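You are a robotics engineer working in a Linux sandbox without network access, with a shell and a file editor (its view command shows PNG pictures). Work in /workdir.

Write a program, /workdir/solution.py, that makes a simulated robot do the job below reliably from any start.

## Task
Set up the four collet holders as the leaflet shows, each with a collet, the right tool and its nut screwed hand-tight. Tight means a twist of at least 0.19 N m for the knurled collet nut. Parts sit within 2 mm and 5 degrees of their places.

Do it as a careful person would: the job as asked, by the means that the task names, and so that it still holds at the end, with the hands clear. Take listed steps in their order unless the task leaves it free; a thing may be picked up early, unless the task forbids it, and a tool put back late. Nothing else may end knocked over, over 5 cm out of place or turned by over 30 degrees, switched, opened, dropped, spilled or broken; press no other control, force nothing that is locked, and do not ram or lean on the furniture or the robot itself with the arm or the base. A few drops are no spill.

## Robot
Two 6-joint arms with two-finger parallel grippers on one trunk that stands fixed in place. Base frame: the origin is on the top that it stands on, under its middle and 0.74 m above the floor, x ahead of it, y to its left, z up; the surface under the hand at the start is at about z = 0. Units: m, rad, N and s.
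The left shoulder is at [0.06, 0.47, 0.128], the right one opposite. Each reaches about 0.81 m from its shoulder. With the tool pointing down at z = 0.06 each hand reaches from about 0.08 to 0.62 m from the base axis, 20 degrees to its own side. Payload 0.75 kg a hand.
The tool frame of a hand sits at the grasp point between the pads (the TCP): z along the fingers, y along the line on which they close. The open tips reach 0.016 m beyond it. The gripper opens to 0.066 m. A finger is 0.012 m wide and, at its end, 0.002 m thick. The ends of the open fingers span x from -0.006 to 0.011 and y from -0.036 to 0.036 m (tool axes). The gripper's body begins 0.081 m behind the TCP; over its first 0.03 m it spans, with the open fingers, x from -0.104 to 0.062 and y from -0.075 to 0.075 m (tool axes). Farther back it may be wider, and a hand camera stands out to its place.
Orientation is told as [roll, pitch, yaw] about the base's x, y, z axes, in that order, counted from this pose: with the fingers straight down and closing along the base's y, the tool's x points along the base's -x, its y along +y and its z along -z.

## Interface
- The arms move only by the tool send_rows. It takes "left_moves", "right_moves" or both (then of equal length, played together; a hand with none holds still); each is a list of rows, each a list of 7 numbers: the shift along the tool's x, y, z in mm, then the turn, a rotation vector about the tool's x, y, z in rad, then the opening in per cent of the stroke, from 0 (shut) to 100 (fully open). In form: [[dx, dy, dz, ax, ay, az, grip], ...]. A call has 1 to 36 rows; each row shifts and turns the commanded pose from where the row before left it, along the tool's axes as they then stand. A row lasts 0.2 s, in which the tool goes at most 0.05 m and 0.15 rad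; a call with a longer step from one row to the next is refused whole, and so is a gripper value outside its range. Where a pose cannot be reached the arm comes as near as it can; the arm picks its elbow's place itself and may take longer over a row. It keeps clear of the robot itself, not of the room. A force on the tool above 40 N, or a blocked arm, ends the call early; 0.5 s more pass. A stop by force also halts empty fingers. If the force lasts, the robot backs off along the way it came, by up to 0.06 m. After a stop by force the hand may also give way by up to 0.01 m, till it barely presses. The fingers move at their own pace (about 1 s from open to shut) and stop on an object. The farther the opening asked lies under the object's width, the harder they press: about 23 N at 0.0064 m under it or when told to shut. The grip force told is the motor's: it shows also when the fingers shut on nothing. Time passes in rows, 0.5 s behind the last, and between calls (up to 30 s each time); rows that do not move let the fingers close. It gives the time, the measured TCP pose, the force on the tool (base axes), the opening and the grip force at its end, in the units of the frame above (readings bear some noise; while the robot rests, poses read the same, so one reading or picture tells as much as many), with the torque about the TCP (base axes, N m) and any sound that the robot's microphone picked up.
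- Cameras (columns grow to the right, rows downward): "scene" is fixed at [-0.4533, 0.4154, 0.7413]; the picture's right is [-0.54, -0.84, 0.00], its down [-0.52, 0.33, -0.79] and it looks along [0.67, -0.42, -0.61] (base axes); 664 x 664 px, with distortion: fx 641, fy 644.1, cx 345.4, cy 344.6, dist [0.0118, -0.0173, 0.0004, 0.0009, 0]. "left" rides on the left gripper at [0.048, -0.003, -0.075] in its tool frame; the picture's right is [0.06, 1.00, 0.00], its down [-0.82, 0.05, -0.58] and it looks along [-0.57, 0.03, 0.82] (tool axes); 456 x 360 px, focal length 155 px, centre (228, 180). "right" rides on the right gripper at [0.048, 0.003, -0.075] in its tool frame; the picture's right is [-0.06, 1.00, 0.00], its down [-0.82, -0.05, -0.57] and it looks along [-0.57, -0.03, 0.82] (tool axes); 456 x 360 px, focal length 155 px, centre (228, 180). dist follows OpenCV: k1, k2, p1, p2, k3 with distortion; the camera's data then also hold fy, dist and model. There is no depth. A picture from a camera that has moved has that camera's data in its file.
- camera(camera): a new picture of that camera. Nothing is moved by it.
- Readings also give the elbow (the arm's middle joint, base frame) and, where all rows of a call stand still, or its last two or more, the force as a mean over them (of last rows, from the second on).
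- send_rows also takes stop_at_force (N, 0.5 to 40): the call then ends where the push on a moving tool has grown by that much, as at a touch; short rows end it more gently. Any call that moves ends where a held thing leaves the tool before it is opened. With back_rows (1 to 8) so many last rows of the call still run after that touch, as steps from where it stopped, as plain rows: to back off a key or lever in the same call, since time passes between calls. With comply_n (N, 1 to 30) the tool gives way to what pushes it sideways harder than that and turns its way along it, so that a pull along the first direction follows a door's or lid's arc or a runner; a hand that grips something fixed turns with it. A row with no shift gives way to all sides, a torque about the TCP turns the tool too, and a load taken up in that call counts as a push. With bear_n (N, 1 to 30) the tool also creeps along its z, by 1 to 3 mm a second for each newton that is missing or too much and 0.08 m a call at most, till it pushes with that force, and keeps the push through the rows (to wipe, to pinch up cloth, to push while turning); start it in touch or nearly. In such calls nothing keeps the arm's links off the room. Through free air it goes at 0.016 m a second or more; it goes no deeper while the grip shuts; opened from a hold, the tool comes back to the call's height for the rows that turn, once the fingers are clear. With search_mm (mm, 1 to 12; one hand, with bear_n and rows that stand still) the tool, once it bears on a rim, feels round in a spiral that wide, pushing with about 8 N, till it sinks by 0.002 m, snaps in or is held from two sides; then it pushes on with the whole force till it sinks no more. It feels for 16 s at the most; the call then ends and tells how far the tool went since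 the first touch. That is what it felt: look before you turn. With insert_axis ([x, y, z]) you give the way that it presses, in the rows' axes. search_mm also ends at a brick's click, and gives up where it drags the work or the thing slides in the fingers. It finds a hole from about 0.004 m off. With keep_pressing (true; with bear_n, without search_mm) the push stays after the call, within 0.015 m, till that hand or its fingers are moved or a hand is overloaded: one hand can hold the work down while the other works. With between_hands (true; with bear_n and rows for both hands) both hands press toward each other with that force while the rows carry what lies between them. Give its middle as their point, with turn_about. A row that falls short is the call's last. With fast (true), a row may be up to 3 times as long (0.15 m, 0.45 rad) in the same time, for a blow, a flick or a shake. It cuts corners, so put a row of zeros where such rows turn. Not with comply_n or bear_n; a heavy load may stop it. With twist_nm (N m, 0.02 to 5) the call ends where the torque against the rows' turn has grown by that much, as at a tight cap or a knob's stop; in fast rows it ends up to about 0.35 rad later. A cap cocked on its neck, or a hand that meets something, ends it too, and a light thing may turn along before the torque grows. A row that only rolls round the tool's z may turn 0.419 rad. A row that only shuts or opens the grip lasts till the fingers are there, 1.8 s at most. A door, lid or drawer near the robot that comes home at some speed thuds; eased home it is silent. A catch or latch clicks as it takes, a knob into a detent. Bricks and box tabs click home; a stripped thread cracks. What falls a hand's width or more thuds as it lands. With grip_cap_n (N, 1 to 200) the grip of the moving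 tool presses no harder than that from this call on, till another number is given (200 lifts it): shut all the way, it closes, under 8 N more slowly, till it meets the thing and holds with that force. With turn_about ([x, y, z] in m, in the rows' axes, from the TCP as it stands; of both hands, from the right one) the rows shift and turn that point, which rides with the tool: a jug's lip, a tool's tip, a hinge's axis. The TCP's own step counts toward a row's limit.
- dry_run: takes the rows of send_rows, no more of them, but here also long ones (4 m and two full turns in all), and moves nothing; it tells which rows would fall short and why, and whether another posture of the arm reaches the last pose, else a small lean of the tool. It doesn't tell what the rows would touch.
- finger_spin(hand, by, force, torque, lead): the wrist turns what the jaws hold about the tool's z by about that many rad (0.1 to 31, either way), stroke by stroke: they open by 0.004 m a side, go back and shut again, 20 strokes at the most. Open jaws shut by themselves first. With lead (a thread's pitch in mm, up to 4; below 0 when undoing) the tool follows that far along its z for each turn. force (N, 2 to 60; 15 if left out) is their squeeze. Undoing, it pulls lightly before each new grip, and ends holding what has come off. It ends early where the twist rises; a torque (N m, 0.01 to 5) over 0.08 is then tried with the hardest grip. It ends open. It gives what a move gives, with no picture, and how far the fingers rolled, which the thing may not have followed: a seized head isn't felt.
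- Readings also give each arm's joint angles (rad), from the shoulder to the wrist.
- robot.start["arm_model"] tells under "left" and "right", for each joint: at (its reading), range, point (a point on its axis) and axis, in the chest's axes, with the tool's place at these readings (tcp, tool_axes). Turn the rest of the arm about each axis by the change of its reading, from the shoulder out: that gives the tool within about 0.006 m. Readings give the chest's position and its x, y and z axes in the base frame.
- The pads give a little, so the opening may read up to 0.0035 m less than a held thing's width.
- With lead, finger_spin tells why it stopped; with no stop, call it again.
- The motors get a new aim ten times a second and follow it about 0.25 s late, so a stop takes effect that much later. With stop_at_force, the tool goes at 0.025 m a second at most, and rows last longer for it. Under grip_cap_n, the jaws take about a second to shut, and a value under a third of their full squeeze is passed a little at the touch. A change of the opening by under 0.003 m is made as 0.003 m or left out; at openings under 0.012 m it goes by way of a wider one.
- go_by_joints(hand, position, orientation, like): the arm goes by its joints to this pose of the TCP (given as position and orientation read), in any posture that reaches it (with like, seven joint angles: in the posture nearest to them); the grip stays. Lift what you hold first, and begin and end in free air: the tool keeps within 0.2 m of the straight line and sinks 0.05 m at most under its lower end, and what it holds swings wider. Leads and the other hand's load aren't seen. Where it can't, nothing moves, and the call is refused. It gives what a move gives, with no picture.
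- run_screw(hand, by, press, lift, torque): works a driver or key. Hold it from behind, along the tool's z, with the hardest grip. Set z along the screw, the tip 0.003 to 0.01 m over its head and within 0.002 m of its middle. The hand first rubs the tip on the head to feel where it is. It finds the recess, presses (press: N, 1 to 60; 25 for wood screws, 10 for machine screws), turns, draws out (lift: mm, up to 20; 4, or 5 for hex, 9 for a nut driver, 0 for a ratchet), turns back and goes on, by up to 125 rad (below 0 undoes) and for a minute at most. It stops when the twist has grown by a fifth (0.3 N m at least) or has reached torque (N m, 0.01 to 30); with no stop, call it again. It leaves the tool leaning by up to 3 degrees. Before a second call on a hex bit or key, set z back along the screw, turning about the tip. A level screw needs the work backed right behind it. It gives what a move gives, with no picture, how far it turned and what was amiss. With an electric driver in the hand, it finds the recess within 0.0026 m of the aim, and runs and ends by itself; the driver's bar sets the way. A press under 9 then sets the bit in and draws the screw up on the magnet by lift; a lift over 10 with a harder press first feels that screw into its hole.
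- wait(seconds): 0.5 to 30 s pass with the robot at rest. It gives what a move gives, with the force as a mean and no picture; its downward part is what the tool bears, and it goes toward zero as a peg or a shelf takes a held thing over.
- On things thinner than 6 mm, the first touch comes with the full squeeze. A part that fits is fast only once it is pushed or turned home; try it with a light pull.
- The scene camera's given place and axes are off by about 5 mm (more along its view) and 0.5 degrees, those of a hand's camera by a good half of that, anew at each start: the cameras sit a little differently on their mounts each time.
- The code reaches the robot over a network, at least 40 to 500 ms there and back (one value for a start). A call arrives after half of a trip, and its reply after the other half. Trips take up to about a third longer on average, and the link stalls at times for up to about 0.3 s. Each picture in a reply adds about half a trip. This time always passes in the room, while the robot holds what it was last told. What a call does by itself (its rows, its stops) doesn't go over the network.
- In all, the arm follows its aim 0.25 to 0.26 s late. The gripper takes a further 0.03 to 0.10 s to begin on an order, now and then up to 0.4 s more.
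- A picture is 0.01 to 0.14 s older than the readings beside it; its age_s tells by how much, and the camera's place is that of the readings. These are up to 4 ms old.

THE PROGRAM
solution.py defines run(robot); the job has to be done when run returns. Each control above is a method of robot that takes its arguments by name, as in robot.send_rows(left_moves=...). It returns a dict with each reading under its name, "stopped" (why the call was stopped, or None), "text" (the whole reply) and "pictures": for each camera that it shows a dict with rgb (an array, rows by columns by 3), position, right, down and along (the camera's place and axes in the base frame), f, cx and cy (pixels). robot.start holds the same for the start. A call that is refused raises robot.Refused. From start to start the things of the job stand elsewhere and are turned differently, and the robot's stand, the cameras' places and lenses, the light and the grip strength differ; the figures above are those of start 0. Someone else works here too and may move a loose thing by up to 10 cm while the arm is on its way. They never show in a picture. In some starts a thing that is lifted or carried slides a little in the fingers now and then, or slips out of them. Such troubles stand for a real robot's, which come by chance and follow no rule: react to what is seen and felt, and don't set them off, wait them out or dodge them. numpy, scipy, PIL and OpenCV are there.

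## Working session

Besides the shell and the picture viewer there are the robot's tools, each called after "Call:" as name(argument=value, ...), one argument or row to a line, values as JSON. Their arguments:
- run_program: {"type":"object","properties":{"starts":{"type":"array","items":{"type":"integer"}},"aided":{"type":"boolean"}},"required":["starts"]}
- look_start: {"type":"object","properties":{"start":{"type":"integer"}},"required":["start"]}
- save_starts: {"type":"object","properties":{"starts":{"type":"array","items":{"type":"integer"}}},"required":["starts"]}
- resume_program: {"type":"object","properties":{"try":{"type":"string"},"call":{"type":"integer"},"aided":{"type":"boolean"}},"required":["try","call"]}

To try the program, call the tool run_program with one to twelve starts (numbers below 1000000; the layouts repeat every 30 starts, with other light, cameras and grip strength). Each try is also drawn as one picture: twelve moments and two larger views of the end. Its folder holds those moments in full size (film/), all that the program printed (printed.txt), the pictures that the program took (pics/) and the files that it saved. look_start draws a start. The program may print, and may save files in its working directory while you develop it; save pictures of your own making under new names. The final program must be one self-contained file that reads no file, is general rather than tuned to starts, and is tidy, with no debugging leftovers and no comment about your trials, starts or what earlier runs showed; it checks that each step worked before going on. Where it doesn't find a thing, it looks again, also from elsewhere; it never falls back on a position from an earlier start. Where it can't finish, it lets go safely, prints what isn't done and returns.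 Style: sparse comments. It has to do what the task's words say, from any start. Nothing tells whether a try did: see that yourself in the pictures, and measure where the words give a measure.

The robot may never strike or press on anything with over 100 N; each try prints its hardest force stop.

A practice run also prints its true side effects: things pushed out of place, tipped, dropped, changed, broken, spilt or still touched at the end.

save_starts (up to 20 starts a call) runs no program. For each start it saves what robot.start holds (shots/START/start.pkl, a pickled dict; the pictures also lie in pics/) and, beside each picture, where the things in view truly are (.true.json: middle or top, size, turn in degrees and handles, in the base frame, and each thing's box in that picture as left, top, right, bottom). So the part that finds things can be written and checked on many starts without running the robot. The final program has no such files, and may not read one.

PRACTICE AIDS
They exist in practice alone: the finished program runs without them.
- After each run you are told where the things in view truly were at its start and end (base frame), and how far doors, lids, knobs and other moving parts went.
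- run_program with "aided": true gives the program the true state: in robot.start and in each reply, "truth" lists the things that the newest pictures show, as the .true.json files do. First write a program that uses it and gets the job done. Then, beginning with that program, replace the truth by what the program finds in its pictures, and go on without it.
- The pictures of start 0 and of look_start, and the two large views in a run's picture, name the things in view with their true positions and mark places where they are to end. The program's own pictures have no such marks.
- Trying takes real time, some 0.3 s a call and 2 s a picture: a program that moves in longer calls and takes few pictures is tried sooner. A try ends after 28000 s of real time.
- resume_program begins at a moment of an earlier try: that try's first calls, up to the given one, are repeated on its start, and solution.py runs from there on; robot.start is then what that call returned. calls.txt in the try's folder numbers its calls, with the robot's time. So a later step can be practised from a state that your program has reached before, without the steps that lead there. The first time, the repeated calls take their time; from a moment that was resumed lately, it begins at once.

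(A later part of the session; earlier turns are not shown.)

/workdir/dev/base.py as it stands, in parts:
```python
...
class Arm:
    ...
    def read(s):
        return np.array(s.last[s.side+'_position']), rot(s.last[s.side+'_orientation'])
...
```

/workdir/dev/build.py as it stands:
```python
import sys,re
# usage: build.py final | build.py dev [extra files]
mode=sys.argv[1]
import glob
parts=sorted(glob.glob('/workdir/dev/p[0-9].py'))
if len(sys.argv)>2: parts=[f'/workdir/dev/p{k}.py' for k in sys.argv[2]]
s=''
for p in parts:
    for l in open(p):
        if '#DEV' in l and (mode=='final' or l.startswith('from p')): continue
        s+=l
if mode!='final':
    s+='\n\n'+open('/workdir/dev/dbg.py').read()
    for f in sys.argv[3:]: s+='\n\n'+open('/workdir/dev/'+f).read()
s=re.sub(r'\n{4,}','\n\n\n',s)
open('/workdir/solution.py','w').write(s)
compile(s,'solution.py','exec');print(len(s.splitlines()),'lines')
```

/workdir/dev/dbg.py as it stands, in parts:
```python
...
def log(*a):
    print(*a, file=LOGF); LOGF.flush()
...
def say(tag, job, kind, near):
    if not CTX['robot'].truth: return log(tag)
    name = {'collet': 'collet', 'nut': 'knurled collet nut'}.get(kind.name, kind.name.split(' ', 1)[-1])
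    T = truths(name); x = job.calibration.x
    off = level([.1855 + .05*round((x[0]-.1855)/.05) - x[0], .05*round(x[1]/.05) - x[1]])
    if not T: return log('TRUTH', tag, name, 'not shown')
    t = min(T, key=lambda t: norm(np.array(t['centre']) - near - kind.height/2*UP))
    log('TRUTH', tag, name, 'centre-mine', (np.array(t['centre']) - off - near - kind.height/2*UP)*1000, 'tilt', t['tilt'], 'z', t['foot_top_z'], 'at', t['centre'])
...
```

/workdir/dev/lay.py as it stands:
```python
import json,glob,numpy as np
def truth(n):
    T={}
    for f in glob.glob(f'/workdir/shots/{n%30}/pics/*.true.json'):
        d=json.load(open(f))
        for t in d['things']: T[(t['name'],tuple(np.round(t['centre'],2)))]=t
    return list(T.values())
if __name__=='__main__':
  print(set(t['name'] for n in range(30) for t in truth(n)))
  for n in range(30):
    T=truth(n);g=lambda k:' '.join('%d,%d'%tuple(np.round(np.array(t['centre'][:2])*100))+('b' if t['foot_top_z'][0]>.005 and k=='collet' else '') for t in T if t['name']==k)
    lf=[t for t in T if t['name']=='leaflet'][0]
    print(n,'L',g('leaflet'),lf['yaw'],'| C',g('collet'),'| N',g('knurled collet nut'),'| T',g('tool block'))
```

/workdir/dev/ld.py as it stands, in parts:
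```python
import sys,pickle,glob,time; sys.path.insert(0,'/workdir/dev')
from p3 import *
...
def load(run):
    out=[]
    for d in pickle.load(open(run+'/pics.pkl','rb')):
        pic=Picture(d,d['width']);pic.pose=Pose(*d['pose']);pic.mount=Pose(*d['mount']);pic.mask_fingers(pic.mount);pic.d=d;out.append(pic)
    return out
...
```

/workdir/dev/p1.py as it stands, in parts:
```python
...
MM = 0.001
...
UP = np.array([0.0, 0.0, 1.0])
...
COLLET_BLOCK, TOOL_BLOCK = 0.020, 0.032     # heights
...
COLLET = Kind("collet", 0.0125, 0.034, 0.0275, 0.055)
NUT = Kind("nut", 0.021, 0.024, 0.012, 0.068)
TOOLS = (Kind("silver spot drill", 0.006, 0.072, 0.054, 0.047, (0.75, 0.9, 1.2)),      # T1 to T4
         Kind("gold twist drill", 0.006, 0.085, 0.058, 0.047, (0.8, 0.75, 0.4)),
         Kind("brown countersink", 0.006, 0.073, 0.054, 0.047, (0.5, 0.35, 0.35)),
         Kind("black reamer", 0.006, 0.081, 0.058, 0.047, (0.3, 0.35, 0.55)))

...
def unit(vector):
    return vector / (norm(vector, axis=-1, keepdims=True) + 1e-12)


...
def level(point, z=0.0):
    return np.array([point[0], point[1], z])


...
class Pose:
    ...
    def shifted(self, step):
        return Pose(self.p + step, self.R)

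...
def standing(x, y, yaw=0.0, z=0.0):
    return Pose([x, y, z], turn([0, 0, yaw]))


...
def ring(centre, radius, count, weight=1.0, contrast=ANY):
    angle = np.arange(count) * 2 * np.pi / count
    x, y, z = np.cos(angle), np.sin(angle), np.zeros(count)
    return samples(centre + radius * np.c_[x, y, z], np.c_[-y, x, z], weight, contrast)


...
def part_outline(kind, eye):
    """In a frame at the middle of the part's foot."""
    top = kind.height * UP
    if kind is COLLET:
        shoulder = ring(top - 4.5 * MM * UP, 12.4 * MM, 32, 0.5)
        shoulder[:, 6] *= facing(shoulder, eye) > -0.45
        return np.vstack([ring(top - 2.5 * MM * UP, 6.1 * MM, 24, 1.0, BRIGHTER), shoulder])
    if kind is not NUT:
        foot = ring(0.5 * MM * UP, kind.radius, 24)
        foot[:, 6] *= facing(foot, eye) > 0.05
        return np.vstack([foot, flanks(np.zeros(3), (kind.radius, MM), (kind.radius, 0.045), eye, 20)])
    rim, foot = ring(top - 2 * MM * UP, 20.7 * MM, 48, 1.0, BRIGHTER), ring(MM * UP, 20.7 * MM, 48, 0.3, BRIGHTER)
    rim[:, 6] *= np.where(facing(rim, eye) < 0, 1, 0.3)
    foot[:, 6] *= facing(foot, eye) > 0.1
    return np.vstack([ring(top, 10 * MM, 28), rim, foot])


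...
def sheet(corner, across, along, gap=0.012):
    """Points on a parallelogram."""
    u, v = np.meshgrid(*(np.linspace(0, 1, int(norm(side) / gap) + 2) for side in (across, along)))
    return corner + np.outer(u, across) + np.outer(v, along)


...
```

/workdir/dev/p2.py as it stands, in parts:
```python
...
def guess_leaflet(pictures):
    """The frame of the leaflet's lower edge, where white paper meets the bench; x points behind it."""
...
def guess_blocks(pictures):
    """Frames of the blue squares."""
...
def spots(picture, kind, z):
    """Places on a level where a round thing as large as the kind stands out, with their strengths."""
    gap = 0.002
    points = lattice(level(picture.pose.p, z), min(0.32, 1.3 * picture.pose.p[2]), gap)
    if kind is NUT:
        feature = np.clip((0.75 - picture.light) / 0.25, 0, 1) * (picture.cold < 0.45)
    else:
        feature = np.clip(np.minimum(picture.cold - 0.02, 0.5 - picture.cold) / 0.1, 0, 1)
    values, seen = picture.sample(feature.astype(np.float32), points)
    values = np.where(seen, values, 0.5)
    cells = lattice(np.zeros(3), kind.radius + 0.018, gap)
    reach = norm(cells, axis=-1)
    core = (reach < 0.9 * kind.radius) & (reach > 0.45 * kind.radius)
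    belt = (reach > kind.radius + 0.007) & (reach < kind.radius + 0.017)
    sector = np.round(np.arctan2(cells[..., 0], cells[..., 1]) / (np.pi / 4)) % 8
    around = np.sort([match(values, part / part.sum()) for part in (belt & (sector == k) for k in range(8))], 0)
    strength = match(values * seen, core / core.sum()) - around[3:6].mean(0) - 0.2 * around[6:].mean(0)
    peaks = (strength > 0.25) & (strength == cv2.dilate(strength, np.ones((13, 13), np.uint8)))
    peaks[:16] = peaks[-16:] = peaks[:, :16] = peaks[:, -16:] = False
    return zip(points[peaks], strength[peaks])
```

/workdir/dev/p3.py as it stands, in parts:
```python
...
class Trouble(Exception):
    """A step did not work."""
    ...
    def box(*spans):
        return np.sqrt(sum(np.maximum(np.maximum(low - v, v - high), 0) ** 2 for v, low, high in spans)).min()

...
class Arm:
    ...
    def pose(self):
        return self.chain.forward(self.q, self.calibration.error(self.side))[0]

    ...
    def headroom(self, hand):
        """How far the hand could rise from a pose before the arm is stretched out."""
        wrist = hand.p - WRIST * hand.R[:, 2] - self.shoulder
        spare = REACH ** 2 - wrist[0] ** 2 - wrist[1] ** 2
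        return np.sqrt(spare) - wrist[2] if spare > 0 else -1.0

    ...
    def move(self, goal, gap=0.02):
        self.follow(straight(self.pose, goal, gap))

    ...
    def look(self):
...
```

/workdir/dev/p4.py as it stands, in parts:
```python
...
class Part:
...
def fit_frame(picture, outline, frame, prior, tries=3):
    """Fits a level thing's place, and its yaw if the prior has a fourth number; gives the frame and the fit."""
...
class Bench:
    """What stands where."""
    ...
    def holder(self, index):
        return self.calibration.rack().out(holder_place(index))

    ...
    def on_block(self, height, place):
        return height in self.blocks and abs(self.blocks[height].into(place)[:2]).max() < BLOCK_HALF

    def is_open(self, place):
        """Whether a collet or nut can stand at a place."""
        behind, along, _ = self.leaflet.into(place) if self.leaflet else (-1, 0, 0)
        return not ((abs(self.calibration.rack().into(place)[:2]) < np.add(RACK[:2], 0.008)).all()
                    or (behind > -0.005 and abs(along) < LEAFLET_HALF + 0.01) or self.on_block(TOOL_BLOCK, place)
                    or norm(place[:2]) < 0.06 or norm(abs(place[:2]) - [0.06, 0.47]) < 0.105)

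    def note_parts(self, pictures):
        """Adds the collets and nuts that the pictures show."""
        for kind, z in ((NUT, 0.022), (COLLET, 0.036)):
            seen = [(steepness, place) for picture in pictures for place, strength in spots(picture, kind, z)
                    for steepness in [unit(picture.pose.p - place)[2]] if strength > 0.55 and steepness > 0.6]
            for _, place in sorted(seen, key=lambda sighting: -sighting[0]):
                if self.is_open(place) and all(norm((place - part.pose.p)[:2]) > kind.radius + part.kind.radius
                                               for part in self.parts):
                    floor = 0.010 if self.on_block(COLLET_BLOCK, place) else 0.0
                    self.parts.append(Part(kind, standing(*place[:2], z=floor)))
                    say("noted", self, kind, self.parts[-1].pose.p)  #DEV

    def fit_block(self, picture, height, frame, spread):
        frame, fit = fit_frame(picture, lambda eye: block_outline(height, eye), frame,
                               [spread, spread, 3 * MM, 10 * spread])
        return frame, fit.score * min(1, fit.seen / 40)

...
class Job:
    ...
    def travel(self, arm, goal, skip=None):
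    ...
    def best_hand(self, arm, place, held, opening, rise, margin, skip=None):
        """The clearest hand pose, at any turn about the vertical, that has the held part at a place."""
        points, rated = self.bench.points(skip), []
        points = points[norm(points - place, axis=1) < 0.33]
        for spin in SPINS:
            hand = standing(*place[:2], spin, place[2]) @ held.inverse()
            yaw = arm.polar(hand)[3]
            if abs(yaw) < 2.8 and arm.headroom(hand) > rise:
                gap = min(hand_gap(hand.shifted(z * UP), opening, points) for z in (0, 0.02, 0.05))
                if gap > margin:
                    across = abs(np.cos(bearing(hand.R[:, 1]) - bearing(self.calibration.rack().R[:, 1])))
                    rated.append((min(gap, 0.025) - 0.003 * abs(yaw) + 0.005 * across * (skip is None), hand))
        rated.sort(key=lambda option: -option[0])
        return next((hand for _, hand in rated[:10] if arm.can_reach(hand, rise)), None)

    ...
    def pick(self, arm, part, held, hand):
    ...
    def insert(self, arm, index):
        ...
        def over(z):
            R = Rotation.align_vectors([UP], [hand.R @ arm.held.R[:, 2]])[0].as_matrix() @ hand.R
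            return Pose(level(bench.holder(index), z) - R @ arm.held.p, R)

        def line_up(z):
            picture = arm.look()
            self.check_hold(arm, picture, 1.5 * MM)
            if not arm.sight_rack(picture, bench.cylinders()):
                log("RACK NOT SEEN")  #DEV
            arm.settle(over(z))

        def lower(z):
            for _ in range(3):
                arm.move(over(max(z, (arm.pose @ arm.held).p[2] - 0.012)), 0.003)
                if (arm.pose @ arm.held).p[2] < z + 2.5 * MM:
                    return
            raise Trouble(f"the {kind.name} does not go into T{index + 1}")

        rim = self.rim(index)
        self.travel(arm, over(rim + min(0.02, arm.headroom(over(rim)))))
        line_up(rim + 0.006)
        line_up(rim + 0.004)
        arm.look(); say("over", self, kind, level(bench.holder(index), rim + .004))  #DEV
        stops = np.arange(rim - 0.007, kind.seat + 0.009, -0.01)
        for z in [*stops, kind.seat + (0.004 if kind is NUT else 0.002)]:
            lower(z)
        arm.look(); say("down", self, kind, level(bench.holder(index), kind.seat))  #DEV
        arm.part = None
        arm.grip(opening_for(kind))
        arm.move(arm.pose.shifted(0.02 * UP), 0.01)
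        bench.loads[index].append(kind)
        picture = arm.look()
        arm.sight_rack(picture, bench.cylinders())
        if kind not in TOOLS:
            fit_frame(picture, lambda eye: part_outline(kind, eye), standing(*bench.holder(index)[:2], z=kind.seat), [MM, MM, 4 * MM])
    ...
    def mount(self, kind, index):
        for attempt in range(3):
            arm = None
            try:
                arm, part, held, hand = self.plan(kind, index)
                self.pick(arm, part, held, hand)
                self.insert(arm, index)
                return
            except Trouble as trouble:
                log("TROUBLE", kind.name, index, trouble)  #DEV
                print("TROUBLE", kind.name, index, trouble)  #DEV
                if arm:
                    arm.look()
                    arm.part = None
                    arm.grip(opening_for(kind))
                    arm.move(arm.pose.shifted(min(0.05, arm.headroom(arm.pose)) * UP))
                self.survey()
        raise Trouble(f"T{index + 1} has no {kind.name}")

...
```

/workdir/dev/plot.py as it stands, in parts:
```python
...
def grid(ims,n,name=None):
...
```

```bash
cd /workdir && awk '/^PLAN collet 0/,/^TROUBLE/' runs/013_start0/log.txt | cut -c1-170; grep -B1 SEATED runs/013_start0/log.txt | cut -c1-150; ls -la --time-style=full-iso runs/013_start0 | awk '{print $7,$9}' | sort | sed -n '2,3p;$p'
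```

```text
PLAN collet 0 left lean 0 margin 12 at [165.3  359.93  10.  ] yaw 1
  #255 send_rows l 19  t 375.2 p [181.3 358.8 116. ] F [-0.3, -0.1, 3.9] w 0.0445 0.0  tw 0.03 
  fit frame pic 256 score 0.86 seen 40 x [3.32 4.02 0.4 ] sd [0.55 0.43 2.08]
TRUTH located collet centre-mine [-3.18 -2.03 -0.4 ] tilt 0 z [0.01, 0.044] at [0.176, 0.364, 0.027]
  #257 send_rows l 5  t 377.6 p [183.4 363.9  68.8] F [0.7, -0.6, 3.8] w 0.0445 0.1  tw 0.06 
  fit frame pic 258 score 0.84 seen 37 x [1.26 0.53 0.48] sd [0.49 0.44 1.42]
TRUTH located collet centre-mine [-4.44 -2.57 -0.88] tilt 0 z [0.01, 0.044] at [0.176, 0.364, 0.027]
  #259 send_rows l 2  t 379.3 p [184.4 364.   49.9] F [0.0, -1.0, 4.5] w 0.0445 0.2  tw -0.06 
  #260 send_rows l 1  t 380.3 p [183.  363.2  48. ] F [2.5, -0.5, 3.9] w 0.0445 0.2  tw 0.04 
  fit frame pic 261 score 0.83 seen 36 x [ 0.83 -0.16  0.18] sd [0.41 0.39 1.01]
  #262 send_rows l 1  t 382.3 p [182.1 364.1  47.1] F [3.3, -3.3, 2.2] w 0.024 23.3  tw 0.02 
  fit frame pic 263 score 0.79 seen 29 x [-0.84  0.01  0.03] sd [0.42 0.42 1.  ]
held [-0.86  0.   -1.9 ]
TRUTH gripped collet centre-mine [-4.24 -2.29 -1.09] tilt 0 z [0.01, 0.044] at [0.176, 0.364, 0.027]
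  #264 send_rows l 7  t 385.2 p [181.6 365.   83.1] F [0.4, -0.2, -5.8] w 0.024 22.7  tw 0.02 
  #265 send_rows l 3  t 386.6 p [181.7 365.7 103.7] F [-0.5, -1.1, -6.1] w 0.024 23.1  tw -0.03 
  fit hold pic 266 score 0.58 seen 29 x [ 1.09  0.74 -1.48 -6.48] sd [ 0.73  1.22  1.28 23.  ]
TRUTH hold collet centre-mine [-3.71 -2.63 -2.17] tilt 1 z [0.066, 0.1] at [0.174, 0.364, 0.083]
  #269 send_rows l 14  t 391.6 p [290.2 164.8 123.8] F [-5.2, 6.6, -3.5] w 0.024 23.1  tw -0.08 
  fit hold pic 270 score 0.81 seen 29 x [-0.04  0.49 -0.18 -0.98] sd [ 0.6   0.99  1.01 17.36]
TRUTH hold collet centre-mine [-0.8  -1.24 -4.19] tilt 1 z [0.088, 0.123] at [0.286, 0.17, 0.106]
  fit rack pic 270 score 0.84 seen 87 x [ 0.74  0.04 -0.09  0.45 -0.92 -1.32] sd [0.46 0.29 1.02 4.52 4.39 3.54]
  #271 send_rows l 1  t 393.8 p [291.3 163.2 116. ] F [0.5, -1.0, 3.6] w 0.024 23.1  tw -0.01 
  #272 send_rows l 1  t 394.9 p [289.1 163.7 112.9] F [5.2, -7.6, -1.3] w 0.024 22.7  tw -0.02 
  #273 send_rows l 1  t 396.0 p [289.4 164.1 114.4] F [0.9, -0.5, -4.8] w 0.024 23.0  tw 0.01 
  fit hold pic 274 score 0.74 seen 29 x [-0.01  0.08 -0.05 -0.3 ] sd [ 0.61  1.03  1.02 17.36]
TRUTH hold collet centre-mine [ 0.08 -2.52 -3.37] tilt 0 z [0.08, 0.114] at [0.286, 0.168, 0.097]
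  fit rack pic 274 score 0.81 seen 74 x [-0.07  0.64 -0.41 -0.15 -0.32 -0.79] sd [0.45 0.28 1.02 4.43 3.95 3.59]
  #275 send_rows l 1  t 398.1 p [289.5 162.8 112.5] F [0.7, -1.8, 2.9] w 0.024 23.1  tw 0.03 
  #276 send_rows l 1  t 399.1 p [289.9 164.7 111.1] F [1.9, -2.0, 2.6] w 0.024 22.8  tw -0.05 
TRUTH over collet centre-mine [-0.11 -1.   -5.1 ] tilt 0 z [0.076, 0.11] at [0.286, 0.169, 0.093]
  #278 send_rows l 4  t 401.2 p [289.2 165.1 101.3] F [1.2, -0.8, 3.3] w 0.024 23.0  tw 0.07 
  #279 send_rows l 5  t 403.1 p [288.9 164.8  92. ] F [0.0, 0.9, 14.0] w 0.024 23.1  tw 0.02 
  #280 send_rows l 2  t 404.3 p [288.9 165.   91.9] F [-3.0, 4.4, 20.2] w 0.024 23.1  tw -0.03 
  #281 send_rows l 2  t 405.6 p [288.9 165.   91.9] F [-5.1, 8.1, 30.6] w 0.024 23.1  tw 0.04 
TROUBLE collet 0 the collet does not go into T1
  fit frame pic 99 score 0.91 seen 35 x [-0.04  0.27  1.55] sd [0.59 0.35 1.01]
TRUTH SEATED collet centre-mine [ 0.03 -0.   -0.  ] tilt 0 z [0.055, 0.089] at [0.285, -0.07, 0.072]
--
  fit frame pic 215 score 0.80 seen 37 x [-0.37  0.29  1.89] sd [0.49 0.3  1.22]
TRUTH SEATED collet centre-mine [-0.35 -0.   -0.  ] tilt 0 z [0.055, 0.089] at [0.285, 0.01, 0.072]
--
  fit frame pic 251 score 0.84 seen 37 x [-0.22  0.12  1.37] sd [0.45 0.4  1.27]
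TRUTH SEATED collet centre-mine [-0.67  0.   -0.  ] tilt 0 z [0.055, 0.089] at [0.285, 0.09, 0.072]
00:00:00.000000000 calls.txt
00:00:00.000000000 film.png
11:32:35.536135286 .
```

```bash
cd /workdir && cat > dev/sheet.py <<'E'
import sys;sys.path.insert(0,'/workdir/dev')
import cv2,numpy as np
from plot import grid
# sheet.py run n1,n2,.. [x0,y0,x1,y1 in 1x px] [scale] [cols]
run=sys.argv[1];box=eval(sys.argv[3]) if len(sys.argv)>3 else (128,40,328,220);f=float(sys.argv[4]) if len(sys.argv)>4 else 1;cols=int(sys.argv[5]) if len(sys.argv)>5 else 4
ims=[]
for n in sys.argv[2].split(','):
    im=cv2.imread(f'/workdir/runs/{run}/f{int(n):03d}.jpg')[box[1]*2:box[3]*2,box[0]*2:box[2]*2];im=cv2.resize(im,None,fx=f,fy=f,interpolation=cv2.INTER_CUBIC).copy();cv2.putText(im,n,(2,14),0,.5,(0,255,0));ims.append(im)
grid(ims,cols,'/workdir/v/a.png')
E
python3 dev/sheet.py 013_start0 256,258,263,266,270,274,251,99
```

```text
(no output)
```

View /workdir/v/a.png

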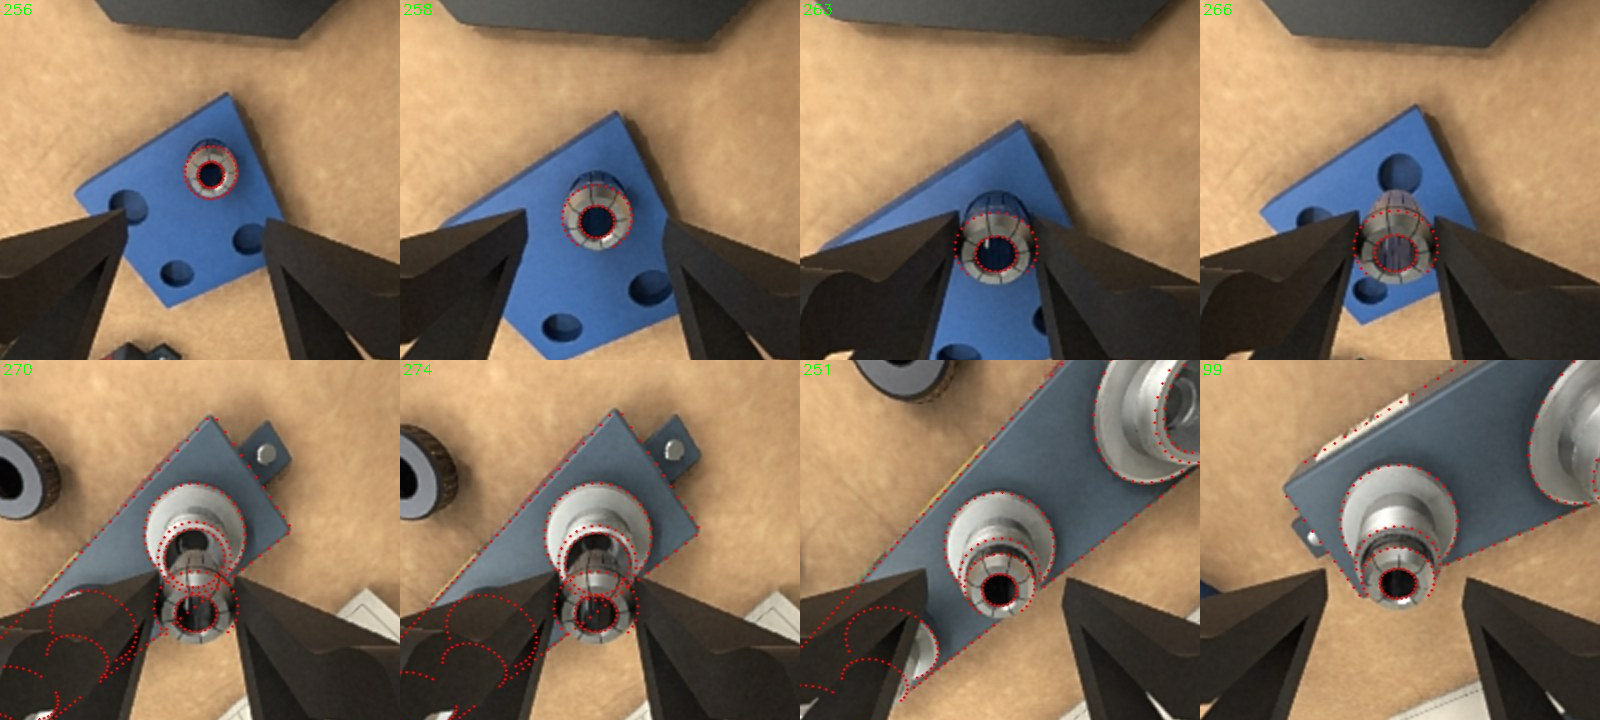

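```bash
cd /workdir && cat > dev/t6.py <<'E'
import sys,pickle,glob,time; sys.path.insert(0,'/workdir/dev')
import p4
from p4 import *
p4.trace=lambda *a:None
from lay import truth
np.set_printoptions(suppress=True,precision=1,linewidth=200)
R={'collet':[[],[]],'nut':[[],[]]}
for run in sorted(glob.glob('runs/006*')):
    n=int(run.split('start')[1])
    if n==66: continue
    C,out=pickle.load(open(run+'/cal.pkl','rb'));pics=[o[1] for o in out];T=truth(n)
    B=Bench(C);B.leaflet=guess_leaflet(pics);x=C.x
    off=level([.1855 + .05*round((x[0]-.1855)/.05) - x[0], .05*round(x[1]/.05) - x[1]])
    for fr in guess_blocks(pics): B.blocks[TOOL_BLOCK if fr.p[1]<x[1] else COLLET_BLOCK]=fr
    for kind,z in ((NUT,.012),(COLLET,.034)):
        tt=[t for t in T if t['name']==('collet' if kind is COLLET else 'knurled collet nut')]
        for pic in pics:
            for p,v in spots(pic,kind,z):
                st=unit(pic.pose.p-p)[2]
                if v<.45 or not B.is_open(p): continue
                fr,F=fit_frame(pic,lambda e:part_outline(kind,e),standing(*p[:2],z=.01*B.on_block(COLLET_BLOCK,p)),[.004,.004,.001])
                t=min(tt,key=lambda t:norm((t['centre']-off-p)[:2]));d=(t['centre']-off-p)[:2]*1000
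                other=min(T,key=lambda t:norm((t['centre']-off-p)[:2]))
                if kind is COLLET and 'nut' in other['name'] and norm((other['centre']-off-p)[:2])<.035: continue
                R[kind.name][int(norm(d)>20)].append((v,st,F.score,F.seen,norm(d),norm((t['centre']-off-fr.p)[:2])*1000,p[0],p[1],n))
np.set_printoptions(precision=2)
for k,(a,b) in R.items():
    a=np.array(a);print(k,len(a),'true');print(np.percentile(a[:,:6],[2,10,50,90,98],0));print('false');print(np.array(b))
E
python3 dev/t6.py
```

```text
collet 175 true
[[ 0.51  0.59  0.43 25.48  0.81  0.51]
 [ 0.71  0.68  0.73 35.    2.34  1.19]
 [ 0.9   0.84  0.84 36.5   5.72  4.52]
 [ 0.97  0.97  0.9  40.   11.68 11.31]
 [ 0.99  1.    0.92 40.   16.56 12.92]]
false
[[  0.5    0.64   0.33  35.   345.52 349.47   0.26  -0.17  61.  ]
 [  0.47   0.6    0.27  35.    40.13  37.57   0.23   0.19  61.  ]
 [  0.49   0.99   0.37  40.   347.71 352.79   0.24  -0.17  61.  ]
 [  0.48   0.9    0.45  39.   116.37 115.14   0.28   0.24  62.  ]
 [  0.46   1.     0.36  40.   419.53 411.29   0.29  -0.12  62.  ]
 [  0.45   0.88   0.51  38.   416.2  417.76   0.26  -0.12  62.  ]
 [  0.45   0.95   0.41  40.   426.62 431.75   0.27  -0.13  62.  ]
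 [  0.47   0.83   0.52  36.5  467.36 468.69   0.23  -0.18  62.  ]
 [  0.45   1.     0.31  40.    83.48  81.9    0.28   0.12  63.  ]
 [  0.45   0.69   0.34  32.   324.96 327.02   0.41  -0.12  63.  ]
 [  0.48   0.95   0.4   40.    69.6   64.99   0.27   0.13  63.  ]
 [  0.48   0.91   0.4   40.   427.05 430.98   0.28  -0.24  63.  ]
 [  0.49   0.9    0.47  39.   113.29 108.57   0.27   0.23  64.  ]
 [  0.48   0.78   0.4   32.5   43.22  48.52   0.43   0.25  64.  ]
 [  0.46   1.     0.36  40.   354.97 351.76   0.28  -0.12  64.  ]
 [  0.46   0.83   0.28  36.5  419.56 422.16   0.37  -0.15  64.  ]
 [  0.46   0.95   0.39  40.   360.23 361.84   0.27  -0.13  64.  ]
 [  0.45   0.78   0.37  34.5  363.31 367.34   0.14  -0.16  64.  ]
 [  0.51   0.78   0.44  36.   374.7  377.11   0.28  -0.15  64.  ]
 [  0.46   0.98   0.43  40.   109.6  114.16   0.33   0.12  67.  ]
 [  0.49   0.71   0.35  35.5   68.95  68.7    0.39   0.06  67.  ]
 [  0.5    0.91   0.41  40.   109.76 112.84   0.33   0.13  67.  ]
 [  0.49   0.76   0.47  35.5  102.51 105.73   0.33   0.14  67.  ]
 [  0.57   0.49   0.47  35.   438.05 443.44   0.47  -0.35  67.  ]
 [  0.46   0.71   0.37  35.5  189.28 189.24   0.39  -0.09  67.  ]
 [  0.46   0.69   0.35  35.   281.24 282.7    0.39  -0.19  67.  ]
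 [  0.59   0.8    0.39  36.   373.93 374.37   0.45  -0.29  67.  ]
 [  0.45   0.73   0.36  35.5  116.84 119.72   0.37   0.13  68.  ]
 [  0.49   0.94   0.41  40.    40.37  32.03   0.32   0.18  68.  ]
 [  0.49   0.94   0.39  40.   368.   371.41   0.32  -0.17  68.  ]
 [  0.49   0.97   0.43  40.    76.17  71.73   0.33   0.07  70.  ]
 [  0.47   0.95   0.37  40.    79.38  76.15   0.33   0.07  70.  ]
 [  0.45   0.93   0.34  40.    77.09  72.64   0.33   0.07  70.  ]
 [  0.48   0.82   0.37  36.5   75.92  79.34   0.32   0.08  70.  ]
 [  0.49   0.7    0.36  35.5  175.76 173.01   0.39  -0.05  70.  ]
 [  0.48   0.92   0.43  40.   370.66 371.12   0.33  -0.28  70.  ]
 [  0.49   0.7    0.33  35.5  169.77 170.18   0.39   0.05  71.  ]
 [  0.48   0.9    0.38  40.   111.5  108.12   0.33   0.12  71.  ]
 [  0.48   1.     0.39  40.   124.33 117.14   0.28   0.12  78.  ]
 [  0.9    0.99   0.78  40.   208.38 208.48   0.09   0.13  78.  ]
 [  0.46   0.89   0.47  38.5  133.7  135.33   0.26   0.12  78.  ]
 [  0.94   0.89   0.82  37.5  206.42 208.13   0.09   0.13  78.  ]
 [  0.47   0.95   0.47  40.   121.16 119.49   0.27   0.13  78.  ]
 [  0.72   0.72   0.86  33.5  203.1  208.37   0.09   0.14  78.  ]
 [  0.97   0.74   0.77  35.   207.71 204.74   0.1    0.13  78.  ]
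 [  0.46   0.9    0.45  39.   467.73 471.24   0.28  -0.24  78.  ]
 [  0.45   1.     0.26  40.    58.87  56.88   0.29   0.13  84.  ]
 [  0.47   0.73   0.32  35.5   73.12  78.56   0.44   0.13  84.  ]
 [  0.51   0.96   0.39  40.    50.15  44.97   0.29   0.14  84.  ]
 [  0.46   0.98   0.44  40.   409.63 402.85   0.27  -0.22  86.  ]]
nut 210 true
[[ 0.53  0.7   0.31 37.41  0.95  0.21]
 [ 0.59  0.74  0.62 56.39  2.11  0.58]
 [ 0.76  0.88  0.8  66.    5.86  2.63]
 [ 0.98  0.98  0.88 66.6  13.21  6.99]
 [ 1.    1.    0.91 70.97 17.65 13.51]]
false
[[  0.45   0.8    0.4   65.6  169.3  161.04   0.33   0.2   62.  ]
 [  0.53   0.98   0.2   65.8  140.91 137.54   0.29   0.22  62.  ]
 [  0.45   0.89   0.33  66.3  139.91 139.32   0.28   0.22  62.  ]
 [  0.62   0.52   0.37  66.5  340.64 336.72   0.51  -0.17  63.  ]
 [  0.52   0.82   0.31  66.6  248.2  243.34   0.43   0.18  67.  ]
 [  0.52   0.7    0.39  66.2  165.93 158.67   0.41  -0.19  67.  ]
 [  0.46   0.72   0.46  65.9  202.88 184.69   0.41  -0.09  67.  ]
 [  0.67   0.72   0.31  66.2  114.09 122.55   0.37  -0.28  70.  ]
 [  0.54   0.89   0.23  66.    85.79  87.41   0.13   0.03  70.  ]
 [  0.58   0.69   0.18  66.2  254.86 248.8    0.38  -0.31  71.  ]
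 [  0.62   1.     0.29  69.7  110.32 115.79   0.3    0.12  84.  ]
 [  0.62   0.99   0.27  64.1  107.6  111.5    0.3    0.12  84.  ]
 [  0.61   0.99   0.19  69.   106.73 101.77   0.3    0.12  84.  ]
 [  0.7    0.86   0.77  66.3   21.07  14.5    0.12  -0.05  84.  ]
 [  0.47   0.82   0.27  65.9  285.21 281.88   0.44   0.23  84.  ]
 [  0.49   0.99   0.89  35.8   22.25  12.48   0.22   0.12  86.  ]
 [  0.64   0.91   0.26  66.4  182.49 180.05   0.38   0.05  86.  ]
 [  0.53   0.73   0.21  63.9   29.13  37.72   0.15  -0.09  86.  ]
 [  0.65   0.69   0.33  65.9   26.15  15.04   0.2   -0.14  86.  ]
 [  0.64   0.88   0.23  67.   178.04 178.84   0.37   0.05  86.  ]
 [  0.59   0.85   0.17  67.   176.49 173.53   0.37   0.05  86.  ]
 [  0.47   0.74   0.27  66.2   22.43  16.07   0.19  -0.14  86.  ]
 [  0.51   0.73   0.22  66.2  185.48 186.14   0.38   0.06  86.  ]
 [  0.47   0.95   0.35  66.1   74.59  75.82   0.28   0.12  86.  ]]
```

```bash
cd /workdir && python3 - <<'E'
s=open('/workdir/dev/p4.py').read()
a=s.index("        for kind, z in ((NUT, 0.022)");b=s.index("    def fit_block")
s=s[:a]+'''        for kind, z in ((NUT, 0.012), (COLLET, 0.034)):
            seen = [(steepness, place, picture) for picture in pictures for place, _ in spots(picture, kind, z)
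                    for steepness in [unit(picture.pose.p - place)[2]] if steepness > 0.55]
            for _, place, picture in sorted(seen, key=lambda sighting: -sighting[0]):
                if self.is_open(place) and all(norm((place - part.pose.p)[:2]) > kind.radius + part.kind.radius
                                               for part in self.parts):
                    floor = 0.010 if self.on_block(COLLET_BLOCK, place) else 0.0
                    frame, fit = fit_frame(picture, lambda eye: part_outline(kind, eye),
                                           standing(*place[:2], z=floor), [4 * MM, 4 * MM, MM])
                    if fit.score > 0.58 and fit.seen > 20:
                        self.parts.append(Part(kind, frame))
                        say("noted", self, kind, self.parts[-1].pose.p)  #DEV

'''+s[b:]
a=s.index("        def lower(z):");b=s.index("        arm.look(); say(\"down\"")
s=s[:a]+'''        def lower(z, within):
            for _ in range(3):
                arm.move(over(max(z, (arm.pose @ arm.held).p[2] - 0.012)), 0.003)
                if (arm.pose @ arm.held).p[2] < z + within:
                    return
            raise Trouble(f"the {kind.name} does not go into T{index + 1}")

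        rim = self.rim(index)
        self.travel(arm, over(rim + min(0.02, arm.headroom(over(rim)))))
        line_up(rim + 0.008)
        line_up(rim + 0.006)
        arm.look(); say("over", self, kind, level(bench.holder(index), rim + .006))  #DEV
        end = kind.seat + (0.005 if kind is NUT else 0.003)
        for z in np.linspace(rim + 0.006, end, int((rim - end) / 0.01) + 2)[1:]:
            lower(z, 5 * MM)
'''+s[b:]
s=s.replace("0.005 * across * (skip is None)","0.012 * across * (skip is None)")
s=s.replace('''                self.pick(arm, part, held, hand)
                self.insert(arm, index)
''','''                self.pick(arm, part, held, hand)
                for again in range(3):
                    try:
                        self.insert(arm, index)
                        break
                    except Trouble as trouble:
                        print("TROUBLE insert", kind.name, index, trouble)  #DEV
                        log("TROUBLE insert", kind.name, index, trouble)  #DEV
                        if again == 2 or arm.width < kind.radius:
                            raise
                        arm.move(arm.pose.shifted(min(0.02, arm.headroom(arm.pose)) * UP))
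''')
open('/workdir/dev/p4.py','w').write(s)
s=open('/workdir/dev/p2.py').read()
s=s.replace("peaks = (strength > 0.25)","peaks = (strength > 0.45)")
open('/workdir/dev/p2.py','w').write(s)
s=open('/workdir/dev/p1.py').read()
s=s.replace("(0.75, 0.9, 1.2)","(0.7, 0.81, 1.05)").replace("(0.8, 0.75, 0.4)","(0.67, 0.62, 0.35)").replace("(0.5, 0.35, 0.35)","(0.5, 0.33, 0.3)").replace("(0.3, 0.35, 0.55)","(0.3, 0.39, 0.62)")
s=s.replace("ring(top - 4.5 * MM * UP, 12.4 * MM, 32, 0.5)","ring(top - 3.0 * MM * UP, 12.4 * MM, 32, 0.5)").replace("ring(top - 2.5 * MM * UP, 6.1 * MM","ring(top - 1.0 * MM * UP, 6.1 * MM")
open('/workdir/dev/p1.py','w').write(s)
E
python3 dev/build.py dev 1234
```

```text
1343 lines
```

Call:
run_program(
  starts=[0,1,7,11],
  aided=true,
)

```text
start 0: the program ran to its end; ended at 1522 s after 976 calls; force stops 0; side effects: none; picture: runs/014_start0/film.png
truly, at the start (base frame, m): collet middle [0.176, 0.364, 0.027], turned -101.0 degrees; spot drill middle [0.307, -0.229, 0.043], turned -71.0 degrees; collet middle [0.121, 0.234, 0.017], turned -143.0 degrees; twist drill middle [0.274, -0.297, 0.05], turned -31.0 degrees; collet middle [0.364, 0.3, 0.017], turned -99.0 degrees; countersink middle [0.325, -0.28, 0.044], turned 9.0 degrees; collet middle [0.219, 0.301, 0.027], turned -50.0 degrees; reamer middle [0.256, -0.246, 0.048], turned 49.0 degrees; knurled collet nut middle [0.202, 0.113, 0.012], turned 52.0 degrees; knurled collet nut middle [0.12, 0.163, 0.012], turned 42.0 degrees; knurled collet nut middle [0.192, -0.033, 0.012], turned -76.0 degrees; knurled collet nut middle [0.093, -0.075, 0.012], turned -138.0 degrees; collet block middle [0.197, 0.333, 0.01], turned -101.0 degrees; tool block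 middle [0.29, -0.263, 0.016], turned -71.0 degrees; leaflet middle [0.536, 0.043, 0.133], turned -78.0 degrees
truly, at the end (base frame, m): spot drill middle [0.285, 0.17, 0.083], turned 64.0 degrees; collet middle [0.285, -0.07, 0.072], turned -104.0 degrees; twist drill middle [0.285, 0.09, 0.09], turned -48.0 degrees; collet middle [0.285, 0.01, 0.072], turned -5.0 degrees; countersink middle [0.285, 0.01, 0.084], turned -20.0 degrees; reamer middle [0.285, -0.07, 0.088], turned 21.0 degrees; knurled collet nut middle [0.285, 0.09, 0.08], turned -156.0 degrees; knurled collet nut middle [0.285, 0.17, 0.08], turned 87.0 degrees; knurled collet nut middle [0.285, 0.01, 0.08], turned -55.0 degrees; knurled collet nut middle [0.285, -0.07, 0.08], turned -32.0 degrees; collet block middle [0.197, 0.333, 0.01], turned -101.0 degrees; tool block middle [0.29, -0.263, 0.016], turned -71.0 degrees
TROUBLE silver spot drill 0 no silver spot drill was found within reach

start 1: the program ran to its end; ended at 966 s after 761 calls; force stops 0; side effects: none; picture: runs/014_start1/film.png
truly, at the start (base frame, m): collet middle [0.139, 0.319, 0.027], turned -62.0 degrees; spot drill middle [0.192, -0.245, 0.043], turned -99.0 degrees; collet middle [0.279, 0.241, 0.017], turned -35.0 degrees; twist drill middle [0.13, -0.289, 0.05], turned -59.0 degrees; collet middle [0.186, 0.193, 0.017], turned 121.0 degrees; countersink middle [0.184, -0.298, 0.044], turned -19.0 degrees; collet middle [0.264, 0.173, 0.017], turned -84.0 degrees; reamer middle [0.139, -0.236, 0.048], turned 21.0 degrees; knurled collet nut middle [0.152, 0.085, 0.012], turned 177.0 degrees; knurled collet nut middle [0.056, 0.099, 0.012], turned -91.0 degrees; knurled collet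 nut middle [0.155, -0.039, 0.012], turned -17.0 degrees; knurled collet nut middle [-0.028, -0.103, 0.012], turned -78.0 degrees; collet block middle [0.176, 0.308, 0.01], turned -62.0 degrees; tool block middle [0.161, -0.267, 0.016], turned -99.0 degrees; leaflet middle [0.492, -0.101, 0.133], turned -100.0 degrees
truly, at the end (base frame, m): collet middle [0.235, 0.12, 0.072], turned -18.0 degrees; spot drill middle [0.235, 0.12, 0.083], turned 126.0 degrees; collet middle [0.235, 0.04, 0.072], turned 1.0 degrees; twist drill middle [0.234, 0.04, 0.09], turned 102.0 degrees; collet middle [0.235, -0.04, 0.072], turned 166.0 degrees; countersink middle [0.326, 0.054, 0.007], turned 169.0 degrees; collet middle [0.235, -0.121, 0.072], turned -30.0 degrees; reamer middle [0.235, -0.04, 0.088], turned -42.0 degrees; knurled collet nut middle [0.152, 0.085, 0.012], turned 177.0 degrees; knurled collet nut middle [0.056, 0.099, 0.012], turned -91.0 degrees; knurled collet nut middle [0.155, -0.039, 0.012], turned -17.0 degrees; knurled collet nut middle [-0.028, -0.103, 0.012], turned -78.0 degrees; tool block middle [0.161, -0.267, 0.016], turned -99.0 degrees; collet block middle [0.176, 0.308, 0.01], turned -63.0 degrees; leaflet middle [0.492, -0.101, 0.133], turned -100.0 degrees
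TROUBLE silver spot drill 0 no silver spot drill was found within reach
TROUBLE insert gold twist drill 1 the gold twist drill does not go into T2
TROUBLE insert gold twist drill 1 T2 cannot be reached
TROUBLE insert gold twist drill 1 T2 cannot be reached
TROUBLE gold twist drill 1 T2 cannot be reached
TROUBLE gold twist drill 1 the gold twist drill was missed
TROUBLE black reamer 3 the black reamer was missed
TROUBLE black reamer 3 the black reamer was missed
TROUBLE black reamer 3 the black reamer was missed
Traceback (most recent call last):
  File "solution.py", line 1339, in run
    (globals().get('experiment') or RUN)(robot)
    ~~~~~~~~~~~~~~~~~~~~~~~~~~~~~~~~~~~~^^^^^^^
  File "solution.py", line 1286, in run
    Job(robot).run()
    ~~~~~~~~~~~~~~^^
  File "solution.py", line 1277, in run
    self.mount(TOOLS[index], index)
    ~~~~~~~~~~^^^^^^^^^^^^^^^^^^^^^
  File "solution.py", line 1270, in mount
    raise Trouble(f"T{index + 1} has no {kind.name}")
<run_path>.Trouble: T4 has no black reamer

start 7: the program ran to its end; ended at 1103 s after 793 calls; force stops 0; side effects: none; picture: runs/014_start7/film.png
truly, at the start (base frame, m): collet middle [0.36, 0.274, 0.017], turned 29.0 degrees; spot drill middle [0.419, -0.292, 0.043], turned -75.0 degrees; collet middle [0.172, 0.172, 0.027], turned -80.0 degrees; twist drill middle [0.381, -0.358, 0.05], turned -35.0 degrees; collet middle [0.423, 0.172, 0.017], turned 161.0 degrees; countersink middle [0.433, -0.344, 0.044], turned 5.0 degrees; collet middle [0.447, 0.091, 0.017], turned -67.0 degrees; reamer middle [0.367, -0.306, 0.048], turned 45.0 degrees; knurled collet nut middle [0.196, 0.081, 0.012], turned 160.0 degrees; knurled collet nut middle [0.199, 0.007, 0.012],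 turned 123.0 degrees; knurled collet nut middle [0.2, -0.074, 0.012], turned -46.0 degrees; knurled collet nut middle [0.236, -0.214, 0.012], turned 133.0 degrees; tool block middle [0.4, -0.325, 0.016], turned -75.0 degrees; collet block middle [0.202, 0.196, 0.01], turned -97.0 degrees; leaflet middle [0.607, 0.039, 0.133], turned -96.0 degrees
truly, at the end (base frame, m): collet middle [0.335, 0.07, 0.072], turned 46.0 degrees; spot drill middle [0.335, 0.07, 0.083], turned -44.0 degrees; collet middle [0.335, -0.09, 0.072], turned -46.0 degrees; twist drill middle [0.236, 0.05, 0.006], turned 165.0 degrees; collet middle [0.335, -0.01, 0.072], turned 39.0 degrees; countersink middle [0.335, -0.09, 0.084], turned -10.0 degrees; collet middle [0.335, -0.17, 0.072], turned -158.0 degrees; reamer middle [0.335, -0.01, 0.088], turned 46.0 degrees; knurled collet nut middle [0.196, 0.081, 0.012], turned 160.0 degrees; knurled collet nut middle [0.199, 0.007, 0.012], turned 123.0 degrees; knurled collet nut middle [0.2, -0.074, 0.012], turned -46.0 degrees; knurled collet nut middle [0.236, -0.214, 0.012], turned 133.0 degrees; tool block middle [0.4, -0.325, 0.016], turned -75.0 degrees; leaflet middle [0.607, 0.039, 0.133], turned -96.0 degrees; collet block middle [0.202, 0.196, 0.01], turned -97.0 degrees
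TROUBLE silver spot drill 0 no silver spot drill was found within reach
TROUBLE insert gold twist drill 1 the gold twist drill does not go into T2
TROUBLE insert gold twist drill 1 the gold twist drill does not go into T2
TROUBLE insert gold twist drill 1 the gold twist drill does not go into T2
TROUBLE gold twist drill 1 the gold twist drill does not go into T2
TROUBLE brown countersink 2 the brown countersink was missed
TROUBLE black reamer 3 the black reamer was missed
TROUBLE black reamer 3 the black reamer was missed
TROUBLE black reamer 3 the black reamer was missed
Traceback (most recent call last):
  File "solution.py", line 1339, in run
    (globals().get('experiment') or RUN)(robot)
    ~~~~~~~~~~~~~~~~~~~~~~~~~~~~~~~~~~~~^^^^^^^
  File "solution.py", line 1286, in run
    Job(robot).run()
    ~~~~~~~~~~~~~~^^
  File "solution.py", line 1277, in run
    self.mount(TOOLS[index], index)
    ~~~~~~~~~~^^^^^^^^^^^^^^^^^^^^^
  File "solution.py", line 1270, in mount
    raise Trouble(f"T{index + 1} has no {kind.name}")
<run_path>.Trouble: T4 has no black reamer

start 11: the program ran to its end; ended at 893 s after 766 calls; force stops 0; side effects: none; picture: runs/014_start11/film.png
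truly, at the start (base frame, m): collet middle [0.376, 0.277, 0.027], turned -68.0 degrees; spot drill middle [0.385, -0.33, 0.043], turned -125.0 degrees; collet middle [0.225, 0.089, 0.017], turned 177.0 degrees; twist drill middle [0.31, -0.344, 0.05], turned -85.0 degrees; collet middle [0.426, 0.297, 0.027], turned -34.0 degrees; countersink middle [0.355, -0.375, 0.044], turned -45.0 degrees; collet middle [0.447, 0.247, 0.027], turned -17.0 degrees; reamer middle [0.341, -0.3, 0.048], turned -5.0 degrees; knurled collet nut middle [0.246, 0.016, 0.012], turned 80.0 degrees; knurled collet nut middle [0.164, -0.039, 0.012], turned 108.0 degrees; knurled collet nut middle [0.259, -0.078, 0.012], turned -179.0 degrees; knurled collet nut middle [0.169, -0.155, 0.012], turned -122.0 degrees; collet block middle [0.412, 0.262, 0.01], turned -68.0 degrees; tool block middle [0.348, -0.337, 0.016], turned -125.0 degrees; leaflet middle [0.63, 0.023, 0.133], turned -99.0 degrees
truly, at the end (base frame, m): collet middle [0.335, -0.01, 0.072], turned 147.0 degrees; spot drill middle [0.335, 0.07, 0.083], turned -156.0 degrees; collet middle [0.335, -0.17, 0.072], turned 120.0 degrees; twist drill middle [0.335, -0.01, 0.09], turned -103.0 degrees; collet middle [0.335, 0.07, 0.072], turned -20.0 degrees; countersink middle [0.171, -0.196, 0.007], turned -56.0 degrees; collet middle [0.335, -0.09, 0.072], turned -15.0 degrees; reamer middle [0.335, -0.09, 0.088], turned -20.0 degrees; knurled collet nut middle [0.246, 0.016, 0.012], turned 80.0 degrees; knurled collet nut middle [0.164, -0.039, 0.012], turned 108.0 degrees; knurled collet nut middle [0.259, -0.078, 0.012], turned -179.0 degrees; knurled collet nut middle [0.169, -0.155, 0.012], turned -122.0 degrees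; tool block middle [0.348, -0.337, 0.016], turned -124.0 degrees; collet block middle [0.411, 0.262, 0.01], turned -68.0 degrees; leaflet middle [0.63, 0.023, 0.133], turned -99.0 degrees
TROUBLE collet 1 no collet was found within reach
TROUBLE silver spot drill 0 no silver spot drill was found within reach
TROUBLE insert brown countersink 2 the brown countersink does not go into T3
TROUBLE insert brown countersink 2 the brown countersink does not go into T3
TROUBLE insert brown countersink 2 the brown countersink does not go into T3
TROUBLE brown countersink 2 the brown countersink does not go into T3
TROUBLE black reamer 3 the black reamer was missed
TROUBLE black reamer 3 the black reamer was missed
TROUBLE black reamer 3 the black reamer was missed
Traceback (most recent call last):
  File "solution.py", line 1339, in run
    (globals().get('experiment') or RUN)(robot)
    ~~~~~~~~~~~~~~~~~~~~~~~~~~~~~~~~~~~~^^^^^^^
  File "solution.py", line 1286, in run
    Job(robot).run()
    ~~~~~~~~~~~~~~^^
  File "solution.py", line 1277, in run
    self.mount(TOOLS[index], index)
    ~~~~~~~~~~^^^^^^^^^^^^^^^^^^^^^
  File "solution.py", line 1270, in mount
    raise Trouble(f"T{index + 1} has no {kind.name}")
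<run_path>.Trouble: T4 has no black reamer
```

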